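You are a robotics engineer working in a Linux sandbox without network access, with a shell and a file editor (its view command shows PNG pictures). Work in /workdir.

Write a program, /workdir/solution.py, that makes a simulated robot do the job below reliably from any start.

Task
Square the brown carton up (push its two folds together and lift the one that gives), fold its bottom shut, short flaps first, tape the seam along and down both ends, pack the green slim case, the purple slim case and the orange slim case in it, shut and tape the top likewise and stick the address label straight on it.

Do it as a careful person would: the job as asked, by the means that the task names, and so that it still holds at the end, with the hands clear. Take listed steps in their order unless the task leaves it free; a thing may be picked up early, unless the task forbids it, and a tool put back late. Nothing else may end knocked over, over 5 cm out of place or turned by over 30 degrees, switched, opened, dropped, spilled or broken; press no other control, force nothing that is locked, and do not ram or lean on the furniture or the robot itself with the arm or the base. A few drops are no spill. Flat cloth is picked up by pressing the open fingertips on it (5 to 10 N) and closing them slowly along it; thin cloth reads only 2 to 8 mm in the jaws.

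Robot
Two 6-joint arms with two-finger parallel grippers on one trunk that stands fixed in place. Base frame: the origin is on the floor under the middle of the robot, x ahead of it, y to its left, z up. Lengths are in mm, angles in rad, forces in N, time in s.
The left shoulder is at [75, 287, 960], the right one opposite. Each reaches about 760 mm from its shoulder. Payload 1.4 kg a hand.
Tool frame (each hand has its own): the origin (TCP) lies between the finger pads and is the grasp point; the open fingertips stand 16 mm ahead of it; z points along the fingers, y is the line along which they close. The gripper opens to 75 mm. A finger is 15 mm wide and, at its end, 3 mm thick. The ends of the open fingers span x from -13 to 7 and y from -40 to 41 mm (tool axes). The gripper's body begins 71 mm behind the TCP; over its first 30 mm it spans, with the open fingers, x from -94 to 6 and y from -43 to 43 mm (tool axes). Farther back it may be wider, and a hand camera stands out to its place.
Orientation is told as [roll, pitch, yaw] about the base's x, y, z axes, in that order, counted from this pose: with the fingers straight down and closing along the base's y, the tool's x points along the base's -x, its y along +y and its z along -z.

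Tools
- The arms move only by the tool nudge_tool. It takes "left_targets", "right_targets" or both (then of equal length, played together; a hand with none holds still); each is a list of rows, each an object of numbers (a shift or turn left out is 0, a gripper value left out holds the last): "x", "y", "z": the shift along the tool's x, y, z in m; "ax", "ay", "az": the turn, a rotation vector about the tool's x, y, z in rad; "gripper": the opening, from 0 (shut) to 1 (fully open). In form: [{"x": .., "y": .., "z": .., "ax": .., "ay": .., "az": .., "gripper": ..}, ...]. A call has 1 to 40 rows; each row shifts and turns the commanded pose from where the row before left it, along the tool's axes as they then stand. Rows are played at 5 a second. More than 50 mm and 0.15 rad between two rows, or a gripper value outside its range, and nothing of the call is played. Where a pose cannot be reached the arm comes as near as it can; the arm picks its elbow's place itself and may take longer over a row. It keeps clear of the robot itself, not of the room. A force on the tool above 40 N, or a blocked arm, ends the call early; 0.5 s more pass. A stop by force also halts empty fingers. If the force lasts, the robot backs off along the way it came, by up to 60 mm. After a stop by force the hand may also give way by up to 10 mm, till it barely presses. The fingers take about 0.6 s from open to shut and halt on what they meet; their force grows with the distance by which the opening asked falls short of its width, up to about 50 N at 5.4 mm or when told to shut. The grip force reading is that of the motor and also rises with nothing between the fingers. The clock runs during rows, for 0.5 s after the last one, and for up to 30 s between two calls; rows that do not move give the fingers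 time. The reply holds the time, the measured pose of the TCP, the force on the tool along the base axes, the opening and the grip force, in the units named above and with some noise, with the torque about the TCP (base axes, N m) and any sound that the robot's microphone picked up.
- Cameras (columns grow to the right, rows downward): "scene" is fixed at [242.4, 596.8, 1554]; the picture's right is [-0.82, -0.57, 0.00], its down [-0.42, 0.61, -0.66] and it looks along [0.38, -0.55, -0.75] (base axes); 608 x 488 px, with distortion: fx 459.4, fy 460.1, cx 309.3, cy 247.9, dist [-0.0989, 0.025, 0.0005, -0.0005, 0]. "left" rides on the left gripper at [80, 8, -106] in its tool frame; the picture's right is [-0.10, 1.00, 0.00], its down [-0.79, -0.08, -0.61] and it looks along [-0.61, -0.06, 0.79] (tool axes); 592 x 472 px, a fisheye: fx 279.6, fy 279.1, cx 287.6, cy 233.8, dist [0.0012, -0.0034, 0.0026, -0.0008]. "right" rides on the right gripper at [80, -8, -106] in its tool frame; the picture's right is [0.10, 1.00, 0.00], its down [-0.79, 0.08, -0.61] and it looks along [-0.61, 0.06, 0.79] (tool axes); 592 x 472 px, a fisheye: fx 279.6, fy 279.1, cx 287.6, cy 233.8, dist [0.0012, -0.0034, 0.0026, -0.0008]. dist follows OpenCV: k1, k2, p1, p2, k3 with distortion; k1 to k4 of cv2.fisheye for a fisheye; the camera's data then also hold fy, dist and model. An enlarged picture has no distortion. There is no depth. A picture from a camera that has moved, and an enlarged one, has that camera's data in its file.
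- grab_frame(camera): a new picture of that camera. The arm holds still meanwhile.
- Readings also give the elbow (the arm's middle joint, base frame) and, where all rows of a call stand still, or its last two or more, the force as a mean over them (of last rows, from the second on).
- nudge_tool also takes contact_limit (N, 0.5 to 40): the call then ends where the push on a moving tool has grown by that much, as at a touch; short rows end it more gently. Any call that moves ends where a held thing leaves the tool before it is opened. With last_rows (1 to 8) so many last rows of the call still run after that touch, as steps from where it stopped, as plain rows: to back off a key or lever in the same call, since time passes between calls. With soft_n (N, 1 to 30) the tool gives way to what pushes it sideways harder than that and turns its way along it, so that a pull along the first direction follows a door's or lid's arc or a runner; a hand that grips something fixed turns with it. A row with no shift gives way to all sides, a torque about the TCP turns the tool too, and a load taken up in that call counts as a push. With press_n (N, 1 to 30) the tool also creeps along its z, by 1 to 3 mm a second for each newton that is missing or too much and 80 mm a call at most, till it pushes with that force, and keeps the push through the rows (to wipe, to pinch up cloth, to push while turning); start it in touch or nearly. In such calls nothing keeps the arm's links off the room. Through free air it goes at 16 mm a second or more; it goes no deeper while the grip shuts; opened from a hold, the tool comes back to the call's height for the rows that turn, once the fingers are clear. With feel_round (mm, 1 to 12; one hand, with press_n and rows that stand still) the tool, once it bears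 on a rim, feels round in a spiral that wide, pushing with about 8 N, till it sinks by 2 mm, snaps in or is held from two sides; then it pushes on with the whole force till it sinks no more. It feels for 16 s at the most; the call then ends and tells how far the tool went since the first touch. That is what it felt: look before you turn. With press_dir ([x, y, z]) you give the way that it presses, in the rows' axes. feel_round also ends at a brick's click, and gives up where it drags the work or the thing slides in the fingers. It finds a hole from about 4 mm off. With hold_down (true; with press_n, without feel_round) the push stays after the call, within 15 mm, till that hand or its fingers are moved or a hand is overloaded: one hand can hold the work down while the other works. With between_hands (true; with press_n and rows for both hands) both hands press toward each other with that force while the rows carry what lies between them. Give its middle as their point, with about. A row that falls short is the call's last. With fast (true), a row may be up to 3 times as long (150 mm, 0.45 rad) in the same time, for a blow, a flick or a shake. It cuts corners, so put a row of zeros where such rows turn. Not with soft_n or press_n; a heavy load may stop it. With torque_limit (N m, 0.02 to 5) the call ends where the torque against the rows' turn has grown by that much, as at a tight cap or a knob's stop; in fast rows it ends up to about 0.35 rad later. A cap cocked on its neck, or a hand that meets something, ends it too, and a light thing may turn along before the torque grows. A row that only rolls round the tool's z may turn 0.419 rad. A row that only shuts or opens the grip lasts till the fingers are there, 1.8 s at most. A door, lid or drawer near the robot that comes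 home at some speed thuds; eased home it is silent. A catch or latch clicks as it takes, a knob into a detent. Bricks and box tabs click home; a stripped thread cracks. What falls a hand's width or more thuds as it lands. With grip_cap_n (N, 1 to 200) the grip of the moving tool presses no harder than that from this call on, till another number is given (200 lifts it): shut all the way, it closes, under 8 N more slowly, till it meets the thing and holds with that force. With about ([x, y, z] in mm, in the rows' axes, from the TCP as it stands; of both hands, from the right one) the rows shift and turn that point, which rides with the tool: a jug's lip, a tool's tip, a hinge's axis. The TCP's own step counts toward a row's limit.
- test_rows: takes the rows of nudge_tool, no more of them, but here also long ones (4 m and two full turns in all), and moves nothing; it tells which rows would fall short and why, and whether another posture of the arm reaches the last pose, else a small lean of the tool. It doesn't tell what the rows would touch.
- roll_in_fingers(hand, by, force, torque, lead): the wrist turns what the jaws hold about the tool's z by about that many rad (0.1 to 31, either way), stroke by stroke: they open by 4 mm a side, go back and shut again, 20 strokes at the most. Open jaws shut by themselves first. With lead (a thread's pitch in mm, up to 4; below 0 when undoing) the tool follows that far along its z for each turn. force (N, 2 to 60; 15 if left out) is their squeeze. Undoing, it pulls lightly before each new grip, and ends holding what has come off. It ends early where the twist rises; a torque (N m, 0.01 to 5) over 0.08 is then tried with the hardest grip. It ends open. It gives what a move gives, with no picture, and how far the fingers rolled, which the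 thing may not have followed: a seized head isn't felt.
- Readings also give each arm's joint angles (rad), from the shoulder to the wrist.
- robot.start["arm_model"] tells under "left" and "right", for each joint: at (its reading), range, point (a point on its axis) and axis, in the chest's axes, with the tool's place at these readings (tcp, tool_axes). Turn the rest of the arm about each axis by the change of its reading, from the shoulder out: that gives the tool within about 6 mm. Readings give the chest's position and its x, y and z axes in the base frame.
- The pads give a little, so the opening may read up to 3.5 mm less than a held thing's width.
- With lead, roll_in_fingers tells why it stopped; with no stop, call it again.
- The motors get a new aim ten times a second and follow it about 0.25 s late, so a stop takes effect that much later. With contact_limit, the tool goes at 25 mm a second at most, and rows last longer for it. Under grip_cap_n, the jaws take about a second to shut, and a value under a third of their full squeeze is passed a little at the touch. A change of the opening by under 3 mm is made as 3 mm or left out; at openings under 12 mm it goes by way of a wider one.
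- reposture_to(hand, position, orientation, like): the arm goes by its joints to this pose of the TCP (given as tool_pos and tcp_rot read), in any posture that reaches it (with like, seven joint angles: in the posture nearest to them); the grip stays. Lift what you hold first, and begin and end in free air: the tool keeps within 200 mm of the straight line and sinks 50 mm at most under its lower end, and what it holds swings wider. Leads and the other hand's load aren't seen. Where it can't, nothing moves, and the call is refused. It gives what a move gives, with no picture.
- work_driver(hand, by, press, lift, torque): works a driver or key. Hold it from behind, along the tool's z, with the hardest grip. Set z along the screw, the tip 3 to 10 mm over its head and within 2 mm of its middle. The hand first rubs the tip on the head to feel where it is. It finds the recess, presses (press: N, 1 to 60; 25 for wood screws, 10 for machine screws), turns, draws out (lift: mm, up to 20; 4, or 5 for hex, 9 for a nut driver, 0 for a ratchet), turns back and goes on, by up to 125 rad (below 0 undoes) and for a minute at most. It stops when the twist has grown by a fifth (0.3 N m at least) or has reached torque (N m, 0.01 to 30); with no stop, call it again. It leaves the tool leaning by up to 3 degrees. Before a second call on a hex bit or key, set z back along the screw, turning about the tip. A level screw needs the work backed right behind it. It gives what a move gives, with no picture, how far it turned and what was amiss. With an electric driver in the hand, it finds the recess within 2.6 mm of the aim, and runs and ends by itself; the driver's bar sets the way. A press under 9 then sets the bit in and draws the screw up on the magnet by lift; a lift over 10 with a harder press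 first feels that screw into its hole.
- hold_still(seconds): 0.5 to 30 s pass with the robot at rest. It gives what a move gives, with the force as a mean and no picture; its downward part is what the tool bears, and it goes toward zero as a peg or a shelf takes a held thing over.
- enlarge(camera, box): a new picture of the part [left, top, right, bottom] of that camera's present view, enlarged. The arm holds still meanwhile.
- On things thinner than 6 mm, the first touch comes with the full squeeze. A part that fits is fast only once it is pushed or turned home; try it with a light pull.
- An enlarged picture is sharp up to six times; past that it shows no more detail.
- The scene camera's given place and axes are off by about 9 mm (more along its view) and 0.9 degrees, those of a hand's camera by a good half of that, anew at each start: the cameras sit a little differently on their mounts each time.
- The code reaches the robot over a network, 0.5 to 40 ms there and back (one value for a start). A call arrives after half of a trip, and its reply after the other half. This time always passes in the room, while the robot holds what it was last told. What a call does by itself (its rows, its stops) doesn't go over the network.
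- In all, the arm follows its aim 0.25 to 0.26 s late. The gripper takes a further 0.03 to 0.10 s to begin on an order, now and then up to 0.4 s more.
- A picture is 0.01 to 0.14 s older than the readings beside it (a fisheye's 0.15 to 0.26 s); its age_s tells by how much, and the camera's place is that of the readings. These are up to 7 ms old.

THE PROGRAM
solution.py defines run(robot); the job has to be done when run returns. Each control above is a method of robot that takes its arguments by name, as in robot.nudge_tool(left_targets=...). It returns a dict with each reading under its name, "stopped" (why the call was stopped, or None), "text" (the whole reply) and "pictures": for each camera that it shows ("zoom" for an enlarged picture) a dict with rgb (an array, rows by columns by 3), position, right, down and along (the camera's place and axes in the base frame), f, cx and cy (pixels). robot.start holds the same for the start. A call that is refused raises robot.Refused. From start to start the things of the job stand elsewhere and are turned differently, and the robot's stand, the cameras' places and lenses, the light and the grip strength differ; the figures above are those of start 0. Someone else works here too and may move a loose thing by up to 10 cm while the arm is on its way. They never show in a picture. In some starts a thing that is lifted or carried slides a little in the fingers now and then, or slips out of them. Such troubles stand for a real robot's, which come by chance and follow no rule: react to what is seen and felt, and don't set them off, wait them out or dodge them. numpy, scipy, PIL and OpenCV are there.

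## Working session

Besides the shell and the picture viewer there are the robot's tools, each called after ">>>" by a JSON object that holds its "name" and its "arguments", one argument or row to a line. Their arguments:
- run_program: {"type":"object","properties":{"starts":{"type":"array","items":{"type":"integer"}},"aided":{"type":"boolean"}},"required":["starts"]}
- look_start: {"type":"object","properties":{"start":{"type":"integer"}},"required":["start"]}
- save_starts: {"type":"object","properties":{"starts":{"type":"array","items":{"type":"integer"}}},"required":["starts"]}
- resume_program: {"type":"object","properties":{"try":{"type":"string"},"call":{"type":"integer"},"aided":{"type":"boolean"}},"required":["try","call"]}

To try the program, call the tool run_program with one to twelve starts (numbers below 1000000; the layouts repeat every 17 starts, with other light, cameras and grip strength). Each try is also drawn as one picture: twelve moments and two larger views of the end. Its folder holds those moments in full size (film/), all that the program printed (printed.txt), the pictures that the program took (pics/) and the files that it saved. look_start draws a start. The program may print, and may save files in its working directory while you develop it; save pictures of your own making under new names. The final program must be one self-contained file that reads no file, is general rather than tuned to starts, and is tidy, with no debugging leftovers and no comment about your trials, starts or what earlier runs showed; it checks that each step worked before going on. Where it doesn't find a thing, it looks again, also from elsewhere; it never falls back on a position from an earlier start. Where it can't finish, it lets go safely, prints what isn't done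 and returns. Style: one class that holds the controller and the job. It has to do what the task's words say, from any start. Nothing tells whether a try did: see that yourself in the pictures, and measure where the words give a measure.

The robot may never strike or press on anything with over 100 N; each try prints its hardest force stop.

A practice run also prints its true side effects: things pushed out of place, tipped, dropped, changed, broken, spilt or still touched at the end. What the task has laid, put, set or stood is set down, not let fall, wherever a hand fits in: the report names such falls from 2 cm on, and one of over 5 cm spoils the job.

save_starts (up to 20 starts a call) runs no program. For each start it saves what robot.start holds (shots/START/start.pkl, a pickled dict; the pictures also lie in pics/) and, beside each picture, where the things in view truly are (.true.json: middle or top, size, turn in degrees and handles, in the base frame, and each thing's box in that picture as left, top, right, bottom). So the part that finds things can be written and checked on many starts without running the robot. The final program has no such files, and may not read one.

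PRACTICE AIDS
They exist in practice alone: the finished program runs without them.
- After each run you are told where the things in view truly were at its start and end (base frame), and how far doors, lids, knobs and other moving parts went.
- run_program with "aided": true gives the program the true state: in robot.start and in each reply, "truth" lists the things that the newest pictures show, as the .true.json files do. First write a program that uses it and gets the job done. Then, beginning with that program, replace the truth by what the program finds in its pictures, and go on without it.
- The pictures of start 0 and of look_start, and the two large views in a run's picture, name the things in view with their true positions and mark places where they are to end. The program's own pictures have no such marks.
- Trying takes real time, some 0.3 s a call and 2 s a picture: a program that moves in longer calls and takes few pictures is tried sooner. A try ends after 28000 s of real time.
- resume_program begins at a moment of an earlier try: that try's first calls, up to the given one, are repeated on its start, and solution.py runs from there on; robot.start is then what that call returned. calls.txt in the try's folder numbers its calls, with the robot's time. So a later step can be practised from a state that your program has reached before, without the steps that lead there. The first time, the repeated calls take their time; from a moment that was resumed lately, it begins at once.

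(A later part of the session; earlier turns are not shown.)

```bash
cd /workdir; cat src/6_open.py src/7_close.py
```

```text
    # ---- Squaring the carton and standing it up ----

    def take_stock(self):
        """Finds all things, and chooses where between them the carton is worked on."""
        shots = self.looks()
        for name in THINGS:
            self.find(name, shots=shots)
        self.table = self.places['flat carton'][2]
        self.gun_home = self.places['tape gun']
        outlines = {name: np.vstack(THINGS[name][1](*self.places[name])) for name in THINGS}
        right = np.vstack([outlines[name] for name in CASES]
                          + [lying(block((-57, 86), (-60, 60), (0,)), *self.places['address label'])])
        x = np.clip(min(points[:, 0].min() for points in outlines.values()) + 100, 385, 440)
        y = np.clip((right[:, 1] + 157 - .7 * abs(right[:, 0] - x + 32)).max(), 65, 110)
        self.work = vec(x, y, 23 + .09 * (x - 385))
        self.room = right[right[:, 0] < 570, 1].max(initial=-130), outlines['tape gun'][:, 1].min() - 10
        self.packing = vec(max(x - 25, 385), np.clip(self.room[0] + 112, 15, 50), 0)

    @staticmethod
    def tilted(hand, across, tilt, pitch):
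        """Fingers down and closing along `across`, the wrist leaned to the hand's own side and back."""
        ahead = cross(across, UP)
        return turn(across, -pitch) @ leaned(-ahead, across * SIDE[hand] * tilt)

    def drag_flat(self):
        """Slides the flat carton by two fingertips to where there is room at both of its folds."""
        right, left = self.room
        goal = vec(max(self.work[0], 440), min(right + 275, (right + left) / 2 + 10), self.table, 0)

        def tips(place, height=0., force=ZERO):
            middle, ahead, across = axes_of(place)
            middle[2] = self.table + 10 + height
            return {hand: self.roomiest(hand, [Aim(middle + across * offset - ahead * 35, self.tilted(hand, across, 20, pitch),
                                                   force=force, grip=0) for pitch in range(18, -20, -3)])
                    for hand, offset in (('left', 160), ('right', -60))}

        for within in (14, 18, 22, 26):
            place = self.find('flat carton')
            if length(place[:2] - goal[:2]) < within and abs(place[3]) < .3 * within:
                return
            place = self.come_to(lambda: self.find('flat carton'), lambda found: tips(found, 70))
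            self.together(tips(place, 8))
            self.touch(tips(place), -UP, 6)
            starts = {hand: self.point(hand) - aim.p for hand, aim in tips(place).items()}
            path = [tips(place + share * (goal - place), force=-6 * UP) for share in (.33, .67, 1)]
            pull = {hand: path[-1][hand].p - aim.p for hand, aim in tips(place).items()}
            self.together(*({hand: shifted(aim, starts[hand], force=aim.force + 2.5 * pull[hand] / (length(pull[hand]) + 10))
                             for hand, aim in stage.items()} for stage in path), step=10)
            self.lift_off(*HANDS)
            self.places['flat carton'] = goal
            self.park(*HANDS)
        raise RuntimeError('the flat carton could not be slid into place')

    def lift_off(self, *hands, by=60 * UP):
        """Eases these hands' push where they are and lifts them."""
        eased = {hand: Aim(self.point(hand), self.aim[hand].R, self.aim[hand].at) for hand in hands}
        self.move(**{hand: [aim, shifted(aim, 12 * UP), shifted(aim, by)] for hand, aim in eased.items()}, step=15)

    def square(self):
        """Pushes the two folds together, lifts the right one as it gives, and bends the creases past square."""
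        gap = 19
        jig = vec(-1, gap / 2 + 2.2, 16)
        rest = (gap + 4.4) * sin(23)

        def at_folds(place, wide, height=0., squeeze=0., down=0.):
            middle, _, across = axes_of(place)
            middle[2] = self.table + height
            return {'left': Aim(middle + across * (196 + wide) + UP, self.tilted('left', across, 22, 0), TIP,
                                -across * squeeze - UP * down, 0),
                    'right': Aim(middle - across * (196 + wide) + UP * rest, self.tilted('right', across, 23, 0), jig,
                                 across * squeeze - UP * down, gap)}

        def grasped(place):
            """The place between the fingertips, which is nearer than the carton's where things crowd the hands."""
            places = [place - np.r_[back * axes_of(place)[1], 0] for back in (0, 12, 24, 36)]
            return max(places, key=lambda at: min(14, *(self.clearance(hand, aim, 'address label', 'tape gun')
                                                        for hand, aim in at_folds(at, 12).items())))

        place = grasped(self.come_to(lambda: self.find('flat carton'), lambda found: at_folds(grasped(found), 12, 70)))
        across = axes_of(place)[2]
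        self.together(at_folds(place, 12, 10))
        self.settle(*HANDS, within=2.5)
        self.touch(at_folds(place, 12), -UP, 3)
        floor = {hand: self.point(hand)[2] - aim.p[2] for hand, aim in at_folds(place, 0).items()}
        self.together({hand: shifted(aim, UP * floor[hand]) for hand, aim in at_folds(place, -2, 0, 4, 3).items()}, step=5)
        self.table += np.mean(list(floor.values()))
        left, right = self.point('left'), self.point('right')
        self.require(abs((left - right) @ across - 392) < 12, 'the fingertips missed the folds')
        for squeeze in (9, 16):
            self.move(**{hand: shifted(self.aim[hand], p=p, force=-SIDE[hand] * squeeze * across - 4 * UP)
                         for hand, p in zip(HANDS, (left, right))})
            self.require((self.point('left') - self.point('right')) @ across > 355, 'a fingertip slipped off its fold')
        crease = (left + right) / 2 - 25 * across
        crease[2] = right[2] - 6
        slide = np.clip(self.room[0] + 155, 75, 110) + 85 - crease[1]

        def opened(angle, rocked, squeeze, left_tilt, right_tilt, slid):
            """The folds of the carton opened by `angle` and rocked to the right about its lower crease."""
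            origin = crease + across * slide * slid
            a = origin + 217 * (across * cos(rocked) + UP * sin(rocked))
            c = origin + 168 * (UP * sin(angle - rocked) - across * cos(angle - rocked))
            c[2] = max(c[2], right[2])
            force = unit(c - a) * squeeze
            pitches = range(0, 50, 5) if angle > 20 else (0,)
            return {'left': self.roomiest('left', [Aim(a, self.tilted('left', across, left_tilt, pitch), TIP,
                                                       force - UP * (1 if rocked else 3)) for pitch in pitches]),
                    'right': self.roomiest('right', [Aim(c, self.tilted('right', across, right_tilt, pitch), jig,
                                                         -force - UP * (rocked > 0)) for pitch in pitches])}

        self.together(opened(8, 0, 16, 22, 23, 0), opened(15, 0, 15, 22, 28, 0), opened(25, 0, 12, 22, 35, 0), step=7)
        self.require(self.point('right')[2] > right[2] + 25 and min(length(self.push(hand)) for hand in HANDS) > 5,
                     'the fold did not rise')
        self.together(*(opened(*stage) for stage in ((40, 8, 8, 30, 42, .1), (60, 24, 6, 45, 50, .3), (90, 38, 4.5, 55, 55, .6),
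                                                     (110, 45, 4, 60, 58, .8), (128, 50, 4, 62, 60, 1))), step=10)
        self.call('hold_still', seconds=22)
        self.together(*(opened(*stage, 1) for stage in ((125, 64, 3, 58, 55), (121, 78, 3, 54, 50), (113, 92, 2, 49, 43),
                                                        (103, 101, 1, 45, 38))), step=7)
        left, right = (self.aim[hand]._replace(force=ZERO) for hand in HANDS)
        self.move([shifted(left, 25 * (across + UP)), shifted(left, 130 * across + 30 * UP, R=self.tilted('left', across, 45, 25))],
                  [shifted(right, 5 * UP - 15 * across), shifted(right, 90 * UP - 50 * across)], step=12)
        self.park(*HANDS)
        self.places['tube'] = vec(*(crease + across * (slide - 85) + (self.places['flat carton'] - place)[:3])[:2],
                                  self.table, place[3], 0, 0, 0, 0)
        self.require(abs(self.find_tube()[5]) < 14, 'the carton did not stay square')

    def find_tube(self):
        self.places['tube'] = self.follow(tube_shape, [self.places['tube']], TUBE_STEPS)
        return self.places['tube']

    def lies_open(self, lower):
        """Whether the carton lies on a short wall, with its far flaps at this angle."""
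        x, y, _, angle = self.places.get('carton', self.places['tube'])[:4]
        guesses = [vec(x + ahead, y, self.table, angle, lower, 0, 0, 0) for ahead in (0, 80)]
        place = self.match(tube_shape, guesses, TUBE_STEPS, self.looks())
        if place is not None:
            self.places['tube'] = place
        return place is not None

    def stand_up(self):
        """Takes the lying carton by the long flaps that face the robot and raises them in two strokes."""
        lower = self.places['tube'][4]
        middle = 52.3 if lower else 136.5

        def start(place):
            foot, ahead, across = axes_of(place)
            return vec(*(foot - 127 * ahead + 168 * sin(place[5]) * across)[:2], place[3])

        def ends(x, y, angle, raised, pitch, up=0., back=0., wide=0., grip=None):
            """Both hands at the long flaps' ends, the carton being raised from lying (0) to standing (90)."""
            end, ahead, across = axes_of((x, y, self.table + up + (middle + 126) * sin(raised) + 168 * cos(raised), angle))
            end -= back * (ahead * cos(raised) - UP * sin(raised))
            return {hand: Aim(end + SIDE[hand] * across * (86 + wide - 76 * sin(bent) * (1 - raised / 90)),
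                              turn(UP, 6 * (hand == 'right')) @ leaned(-ahead, (pitch - 90) * ahead), ZERO, grip=grip)
                    for hand, bent in zip(HANDS, self.places['tube'][6:])}

        first = start(self.come_to(self.find_tube, lambda found: ends(*start(found), 0, 62, 75, 32, 15, 44)))
        last = vec(self.work[0] + 45, max(self.work[1], 60), 6)
        half = vec(first[0] + 27, first[1], first[2] / 2)
        self.together(ends(*first, 0, 31, back=31))
        self.settle(*HANDS, within=2.5)
        self.together(ends(*first, 0, 31), step=12)
        self.grip_flaps(*HANDS)
        self.together(*(ends(*(first + share * (half - first)), 37 * share, 31 + 35 * share, up)
                        for share, up in ((.33, 5), (.67, 8), (1, 0))), step=15)
        for hand in HANDS:
            self.grip([hand], 16)
            self.go(hand, ends(*half, 37, 8)[hand])
            self.grip_flaps(hand)
        self.together(*(ends(*(half + share * (last - half)), 37 + 53 * share, 8 + 51 * share, up)
                        for share, up in ((.33, 10), (.67, 12), (1, 12), (1, -2))), step=15)
        self.grip(HANDS, 40)
        self.together(ends(*last, 90, 48, back=50))
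        self.park(*HANDS)
        self.places['carton'] = vec(last[0] - 55, last[1] - 6, self.table + middle, last[2], lower, 0, 0, 0, 0)

    def set_up(self):
        if 'tube' not in self.places:
            self.drag_flat()
            self.square()
        if 'carton' not in self.places or self.lies_open(0):
            self.stand_up()
        self.find_carton()

    def grip_flaps(self, *hands):
        self.grip(hands, 0, 20)
        self.require(all(self.opening(hand) > 1 for hand in hands), 'a hand missed its flap')

    def bring(self, to, within=14):
        """Moves the standing carton to this place and heading."""
        for _ in range(4):
            place = self.find_carton()
            if length(place[:2] - to[:2]) < within and abs(place[3] - to[2]) < .3 * within:
                return
            (self.carry if max(place[7:]) < 25 else self.shove)(to)
            self.park(*HANDS)
            self.places['carton'][[0, 1, 3]] = to
        raise RuntimeError('the carton could not be set in its place')

    def carry(self, to):
        """Carries the carton by its upright long flaps, and bends them out a little so that the short ones pass."""

        def ends(place, up=0., grip=None):
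            middle, u, v = axes_of(place)
            tops = {hand: middle - 15 * u + SIDE[hand] * v * (86 - 74 * sin(bent)) + UP * (50.5 + 74 * cos(bent) + up)
                    for hand, bent in zip(HANDS, place[7:])}
            return {hand: Aim(top, leaned(-u, -35 * u + 3 * SIDE[hand] * v), ZERO, grip=grip) for hand, top in tops.items()}

        place = self.come_to(self.find_carton, lambda found: ends(found, 65, 44))
        goal = np.r_[to[:2], place[2], to[2], place[4:]]
        self.together(ends(place, 35), ends(place), step=12)
        self.grip_flaps(*HANDS)
        self.together(ends(place, 10), *(ends(place + share * (goal - place), 10) for share in (.33, .67, 1)), step=12)
        self.settle(*HANDS, within=3)
        self.together(ends(goal, -1), step=6)
        self.grip(HANDS, 40)
        upright, v = np.r_[goal[:7], 0, 0], axes_of(goal)[2]
        self.together({hand: shifted(aim, 35 * SIDE[hand] * v, force=2.5 * SIDE[hand] * v) for hand, aim in ends(upright).items()},
                      step=10, rest=3)
        self.together(ends(upright), ends(upright, 60), step=15)

    def pinched(self, place, along, height, wide=0., force=0.):
        """Both closed fingertips on the long walls of the carton at this place and heading."""
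        spot, u, v = axes_of((*place[:2], self.table + height, place[2]))
        return {hand: Aim(spot + along * u + (90 + wide) * SIDE[hand] * v,
                          self.tilted(hand, v, 43, pitch) @ turn(UP, -SIDE[hand] * 10), TIP, -force * SIDE[hand] * v, 0)
                for hand, pitch in zip(HANDS, (5, 35))}

    def shove(self, to):
        """Slides the carton between two fingertips; its folded flaps keep it square."""
        height = self.places['carton'][2] - self.table + 20
        first = self.come_to(lambda: self.find_carton()[[0, 1, 3]], lambda found: self.pinched(found, 0, height + 90, 55))
        self.together(self.pinched(first, 0, height, 30), self.pinched(first, 0, height, 10))
        self.settle(*HANDS, within=2.5)
        self.together(*(self.pinched(first + share * (to - first), 0, height, 0, 3.5) for share in (0, .33, .67, 1)), step=6, swing=2)
        self.together(self.pinched(to, 0, height), self.pinched(to, 0, height + 8, 35), self.pinched(to, 0, height + 100, 60), step=15)

    # ---- Folding the flaps shut ----

    def box(self):
        return axes_of(self.places['carton'])

    def find_carton(self, *flaps, cameras=CAMERAS):
        """Follows the standing carton, whose upper flaps are as before, or else at one of these sets of angles."""
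        guesses = [np.r_[self.places['carton'][:5], angles] for angles in flaps or [self.places['carton'][5:]]]
        self.places['carton'] = self.follow(standing_shape, guesses, STANDING_STEPS, cameras)
        return self.places['carton']

    @staticmethod
    def skid(way, rise, swing=0., roll=0.):
        """Tool axes with which the fingers' sloping edge climbs from their tips toward `way` by `rise`."""
        edge = unit(way * cos(rise) + UP * sin(rise) + cross(UP, way) * np.tan(np.radians(swing)))
        side = unit(cross(UP, edge))
        return turn(edge, roll) @ np.column_stack([edge, side, cross(edge, side)]) @ np.array([SKID, Y, cross(SKID, Y)])

    def on_flap(self, flap, angle, lift=None, twist=None):
        """The fingers' sloping edge presses on the edge of a flap folded by `angle`, or hovers over it by `lift`."""
        middle, u, v = self.box()
        inward, away, high = {'far': (-u, 108, 47), 'near': (u, 108, 47), 'left': (-v, 86, 50.5), 'right': (v, 86, 50.5)}[flap]
        angles, *columns = np.transpose(FOLDS[flap])
        offset, rise, swing, roll, reach, force = (np.interp(angle, angles, column) for column in columns)
        side, face = cross(UP, inward), UP * sin(angle) - inward * cos(angle)
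        hinge = middle - inward * away + UP * high + side * offset
        R = self.skid(-v if flap == 'right' else inward, rise, swing + (self.twists[flap] if twist is None else twist), roll)
        tip = 86 * (UP * cos(angle) + inward * sin(angle)) + 2 * face - reach * R @ SKID
        tip -= side * (tip @ side) / 2
        if flap != 'right':
            tip += face * max(0, 2 - tip @ face)
        return Aim(hinge + tip + UP * (lift or 0), R, HEEL, -UP * force * (lift is None), 0)

    def fold(self, hand, flap, end, start=0):
        """Comes down on a flap's edge and folds it to this angle."""
        self.twists[flap] = max((0, -4, 4, -8, 8, -12, -16), key=lambda twist: min(
            .15, *(self.slack(hand, self.on_flap(flap, angle, twist=twist)) for angle, *_ in FOLDS[flap])))
        self.go(hand, self.on_flap(flap, start, 40), by_joints=True)
        self.go(hand, self.on_flap(flap, start, 8))
        self.settle(hand, within=3)
        self.go(hand, self.on_flap(flap, start, 0), self.on_flap(flap, start), step=8)
        self.fold_on(hand, flap, start, end)

    def fold_on(self, hand, flap, start, end):
        """Follows the flap's arc stage by stage, and presses harder wherever the flap stays behind."""
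        extra = 0.
        for angle in np.linspace(start, end, (end - start) // 12 + 2):
            aim = self.on_flap(flap, angle)
            for _ in range(4):
                self.go(hand, shifted(aim, force=aim.force - extra * UP), step=8)
                behind = self.point(hand)[2] - aim.p[2]
                extra = np.clip(extra + .25 * (behind - 5), 0, 8)
                if behind < 10:
                    break
            self.require(behind < 16, f'the {flap} flap did not fold')

    def fold_short_flaps(self):
        """Folds both short flaps, and the right long one over them to keep them down."""
        left, right = self.find_carton()[7:]
        self.fold('left', 'far', 110)
        self.call('hold_still', seconds=10)
        middle, u, v = self.box()
        self.go('left', *(self.on_flap('far', angle, 8) for angle in (95, 80, 60)),
                Aim(middle + 175 * UP + 40 * (v - u), leaned(v, 25 * v - 20 * u)))
        self.find_carton((62, 0, left, right))
        self.fold('left', 'near', 105)
        self.find_carton((105, 125, left, right), cameras=('scene', 'right'))
        self.fold('right', 'right', 44)
        middle, u, v = self.box()
        self.go('left', shifted(self.on_flap('near', 105, 0), 125 * UP + 42 * v), step=12)
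        self.park('left')
        self.fold_on('right', 'right', 44, 88)
        self.go('right', self.on_flap('right', 60, 15), self.on_flap('right', 30, 30))
        self.find_carton((86, 88, left, 45))

    def fold_last_flap(self):
        """Folds the left long flap, which takes the right one along; the right hand stays on the seam."""
        bent = int(min(self.places['carton'][7], 88))
        self.fold('right', 'left', 90, bent if bent > 15 else 0)
        self.find_carton((90, 90, 90, 85), cameras=('scene', 'left'))

    def hold_seam(self):
        """Draws the right hand back till it only just spans the seam, while the left one pins the flap that it leaves."""
        middle, u, v = self.box()
        pin = Aim(middle - 60 * u + 28 * v + 52.5 * UP, leaned(u + v, 35 * v - 30 * u))
        self.go('left', shifted(pin, 60 * UP + 70 * v - 20 * u), by_joints=True)
        self.touch({'left': shifted(pin, 12 * UP)}, -UP, 10)
        seat = shifted(self.aim['right'], p=self.point('right'), force=-3 * UP)
        goal = middle + 12 * u + 20 * v + UP * (seat.p[2] - middle[2])
        self.go('right', seat, shifted(seat, p=goal, force=2.5 * unit(goal - seat.p) - 3 * UP), step=8)
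        self.go('right', shifted(seat, p=np.r_[self.point('right')[:2], goal[2]], force=-11 * UP))
        self.lift_off('left', by=50 * UP + 90 * v - 30 * u)
        self.park('left')
        self.find_carton((90, 90, 90, 85), cameras=('scene', 'left'))
```

```bash
cd /workdir; cat src/8_tape.py
```

```text
    # ---- Taping ----

    @staticmethod
    def on_handle(place, along, height=0., grip=None, head_first=True):
        """The left hand on the lying gun's handle, with its camera or its back toward the gun's head."""
        origin, ahead, _ = axes_of(place)
        return Aim(origin + along * ahead + UP * (25 + height), leaned(ahead if head_first else -ahead), ZERO, grip=grip)

    def take_gun(self, along, head_first):
        """Grips the lying gun's handle and tells where the gun lay."""

        def find():
            return np.r_[self.find('tape gun', ('scene', 'left'))[:2], self.table, self.places['tape gun'][3]]

        place = self.come_to(find, lambda found: {'left': self.on_handle(found, along, 110, 60, head_first)})
        self.go('left', self.on_handle(place, along, 35, 60, head_first))
        self.settle('left', within=2)
        self.go('left', self.on_handle(place, along, 0, 60, head_first), step=12)
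        self.settle('left', within=2)
        self.require(self.has_arrived('left'), 'the hand did not get down round the handle of the tape gun')
        self.grip(['left'], 0)
        self.require(17 < self.opening('left') < 27, 'the hand missed the handle of the tape gun')
        return place

    def slide_gun(self, goal):
        """Slides the gun on the table to another place and heading."""
        for _ in range(3):
            place = self.find('tape gun')
            if length(place[:2] - goal[:2]) < 25 and abs(place[3] - goal[3]) < 10:
                return
            goal = np.r_[goal[:2], self.table, goal[3]]
            along = max((20, 0, -20, -40), key=lambda along: min(
                .1, *(self.slack('left', self.on_handle(end, along, 35, head_first=False)) for end in (place, goal))))
            place = self.take_gun(along, False)
            self.go('left', *(self.on_handle(place + share * (goal - place), along, 2, head_first=False) for share in (.33, .67, 1)),
                    step=12, swing=4)
            self.settle('left', within=4)
            self.let_gun_go(goal)
        raise RuntimeError('the tape gun could not be slid into place')

    def let_gun_go(self, place):
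        self.places['tape gun'], self.held['left'] = place, None
        self.aim_here('left')
        self.grip(['left'], 60)
        self.go('left', shifted(self.aim['left'], 110 * UP))
        self.park('left')

    def gun_rest(self):
        """Where the gun lies between uses, turned so that the left hand can take it head first."""
        return vec(self.work[0] + 10, 335, self.table, 100)

    def turn_gun(self):
        self.slide_gun(self.gun_rest())

    def fetch_gun(self):
        place = self.take_gun(46, True)
        self.held['left'], self.roller_at, self.aside = 'tape gun', ROLLER, 0.
        self.go('left', self.on_handle(place, 46, 130), step=15)

    def lay_gun_down(self):
        place = self.gun_rest()
        self.go('left', self.on_handle(place, 46, 170), by_joints=True)
        self.go('left', self.on_handle(place, 46, 25), step=15)
        self.held['left'] = None
        self.go('left', self.on_handle(place, 46, 0), step=6)
        self.let_gun_go(place)

    def check_gun(self):
        """Sees by its hub how the gun sits in the fingers, and so where its roller is."""
        shot = dict(self.look('left'), screens=[])
        p, R = forward('left', self.joints('left'))
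        slid, quality = fit([shot], 'red', lambda *slid: [(HUB + slid) @ R.T + p], ZERO, (4, 2, 4), 70)
        self.require(quality > .8 and (abs(slid) < (25, 10, 15)).all(), 'the tape gun slipped in the fingers')
        aim, self.roller_at = self.aim['left'], ROLLER + slid * (1, 0, .7)
        self.aim['left'] = shifted(aim, aim.R @ (self.roller_at - aim.at), at=self.roller_at)

    def roller(self, along, high, lean=0., aside=0.):
        """The gun's roller at this place over the seam, its handle leaning ahead by `lean`, which draws it to the left."""
        middle, u, v = self.box()
        x = -UP * cos(lean) - u * sin(lean)
        return Aim(middle + along * u + (self.aside + aside + 1 - lean / 10) * v + UP * (52.5 + high),
                   np.column_stack([x, cross(-v, x), -v]), self.roller_at)

    def roll(self, aim, normal, force):
        """Rolls on to the aim, pressing on the face with this outward normal, and tells whether tape unrolled."""
        here, drag, heard = self.point('left'), self.push('left'), len(self.sounds)
        self.require(abs((here - aim.p) @ normal) < 32, 'the roller lost the carton')
        drag = .9 * (drag - normal * (drag @ normal))
        self.aim['left'] = shifted(self.aim['left'], normal * ((here - self.aim['left'].p) @ normal))
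        self.move(shifted(aim, normal * ((here - aim.p) @ normal), force=drag * min(1, 4 / length(drag)) - force * normal),
                  self.braced(.8 * force * normal), step=8, swing=3.5)
        return self.unrolled(heard)

    def unrolled(self, since):
        return any('rip' in sound for sound in self.sounds[since:])

    def lay(self, normal, force, *stations):
        """Rolls through the stations; where the tape stays silent, goes back and tries a little to either side."""
        last = 0
        for self.aside in self.aside + vec(0, 9, -9):
            since = self.roller(*stations[last]).p
            for i in range(last, len(stations)):
                if self.roll(self.roller(*stations[i]), normal, force):
                    last, since = i, self.point('left')
                elif length(cross(self.point('left') - since, normal)) > 30:
                    break
            else:
                return
            for station in stations[i], stations[max(last - 1, 0)]:
                self.roll(self.roller(*station), normal, 2)
            last = max(last - 1, 0)
        raise RuntimeError('the tape did not take')

    def braced(self, against=ZERO):
        return shifted(self.aim['right'], force=self.aim['right'].force * UP + against * (1, 1, 0))

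    def on_carton(self, hand):
        """The hand's point along the seam, across it and over the top."""
        middle, u, v = self.box()
        return (self.point(hand) - middle - 52.5 * UP) @ np.column_stack([u, v, UP])

    def tape_near_end(self):
        """Rolls up the near end and onto the top. That is one move, since at rest there the sag reads as a blocked arm."""
        u = self.box()[1]
        self.go('left', self.roller(-110, 70, aside=110), by_joints=True)
        self.check_gun()
        for self.aside, entry in (0, 70), (-9, 0), (9, 0):
            stations = ((-155, -20, 0), (-148, -56, 0), (-146, -56, 0), (-133, -56, 1),
                        *((-121, high, 7) for high in (-56, -56, *range(-56, -11, 5), -11)), (-121, -11, 1), (-125, 40, 0), (-90, 40, 0))
            way = [self.roller(-155, 40, aside=entry),
                   *(shifted(self.roller(along, high, aside=-3), force=push * u) for along, high, push in stations),
                   self.roller(-90, 20), shifted(self.roller(-90, 14), force=-2 * UP)]
            heard = len(self.sounds)
            self.move(way, [self.braced(-.8 * aim.force) for aim in way], step=30)
            if self.unrolled(heard):
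                return
        raise RuntimeError('the tape did not take')

    def tape_seam(self):
        """Rolls along the seam; the right hand makes way once the tape holds the flaps."""
        _, u, v = self.box()
        self.check_gun()
        self.roll(self.roller(-90, 12), UP, 4)
        heard = len(self.sounds)
        self.lay(UP, 9, (-90, 12), (-74, 12), (-58, 12), (-56, 12))
        self.require(self.unrolled(heard), 'the tape did not take')
        self.lift_off('right', by=40 * UP - 130 * v + 15 * u)
        self.lay(UP, 9, *((along, 12) for along in range(-50, 31, 20)), (50, 12, 10), (65, 12, 26), (78, 12, 42), (88, 12, 52))
        self.hook()

    def hook(self):
        """Sets both fingers of the right hand over the near edge, as a stop for the carton."""

        def over_edge(height, grip):
            middle, u, _ = self.box()
            return self.roomiest('right', [Aim(middle - 113.5 * u + (52.5 + height) * UP, leaned(-u, -pitch * u),
                                               HEEL + 24 * SKID, grip=grip) for pitch in range(0, 30, 5)], .1)

        self.go('right', shifted(over_edge(60, 0), -70 * self.box()[2]), over_edge(60, 0), rest=2)
        self.places['carton'] = (self.places['carton'] + self.find_carton(SHUT, cameras=('right',))) / 2
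        self.go('right', over_edge(40, 64), over_edge(15, 64), step=12)
        self.touch({'right': over_edge(10, 64)}, -UP, 6, 34)

    def tape_far_end(self):
        """Rolls over the far edge and down that end, where leaning the gun back cuts the tape."""
        u = self.box()[1]
        self.check_gun()
        for along in range(96, 140, 5):
            if self.on_carton('left')[2] > 0:
                self.roll(self.roller(along, 12, 52), UP, 9)
        self.aside -= 8
        self.go('left', self.roller(142, -36, 52), step=6)
        self.settle('left', within=3)
        self.touch({'left': self.roller(132, -36, 52)}, -u, 3, 34)
        for self.aside in self.aside + vec(0, -10, 10):
            if any(self.roll(self.roller(125, high, 52), u, 8) for high in range(-36, -3, 4) if self.on_carton('left')[2] < -15):
                break
            self.roll(self.roller(125, -36, 52), u, 2)
        self.lay(u, 8, *((125, high, 52) for high in (-30, -40, -50, -62)))
        for lean in (45, 38, 30):
            self.roll(self.roller(125, -62, lean), u, 5)

    def leave_far_end(self):
        v = self.box()[2]
        self.move([self.roller(160, -55, 40), self.roller(175, 30, 5)], self.braced())
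        self.lift_off('right', by=80 * UP - 60 * v)
        self.park('right')
        self.go('left', self.roller(0, 70), self.roller(-80, 70, aside=110))

    def see_tape(self, top, shots=()):
        """Looks down on the carton, and tells how plainly tape shows on each bit of the two ends and of the seam."""
        _, u, v = self.box()
        for aside in (90, 110):
            self.go('right', Aim(top - aside * v + (aside - 20) * UP, leaned(v - .6 * u)), by_joints=True, rest=2)
            shots = [*shots, *self.looks(('right', 'scene'))]
            self.park('right')
            faces = tape_shown(shots, top, u, v)
            if len(faces[1]) > 6:
                return faces
        raise RuntimeError('the top of the carton does not show')

    def check_tape(self):
        """Looks at the seam and at both ends, and tells whether all of them are taped."""
        self.find_carton(SHUT)
        middle, u, v = self.box()
        top, shots = middle + 52.5 * UP, []
        for hand in HANDS:
            out = SIDE[hand] * (u + .5 * v)
            aim = Aim(top + SIDE[hand] * (130 * u + 100 * v) + 20 * UP, leaned(out, 10 * SIDE[hand] * v))
            self.go(hand, shifted(aim, 60 * UP), by_joints=True)
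            self.go(hand, aim, rest=2)
            shots.append(self.look(hand))
            self.retreat(hand)
            self.park(hand)
        return all(len(face) > 1 and face.min() > .12 for face in self.see_tape(top, shots))

    def seal(self):
        """Folds the upper flaps shut and tapes them, from whatever state they are in."""
        self.turn_gun()
        left, right = self.find_carton(OPEN, (60, 60, 0, 0), (88, 88, 47, 47), SHUT)[7:]
        if min(left, right) > 75 and self.check_tape():
            return
        if max(left, right) < 25:
            self.bring(self.work)
            self.fold_short_flaps()
        self.bring(self.work)
        self.fold_last_flap()
        self.hold_seam()
        self.fetch_gun()
        self.tape_near_end()
        self.tape_seam()
        self.tape_far_end()
        self.leave_far_end()
        self.lay_gun_down()
        self.require(self.check_tape(), 'the tape has a gap')
```

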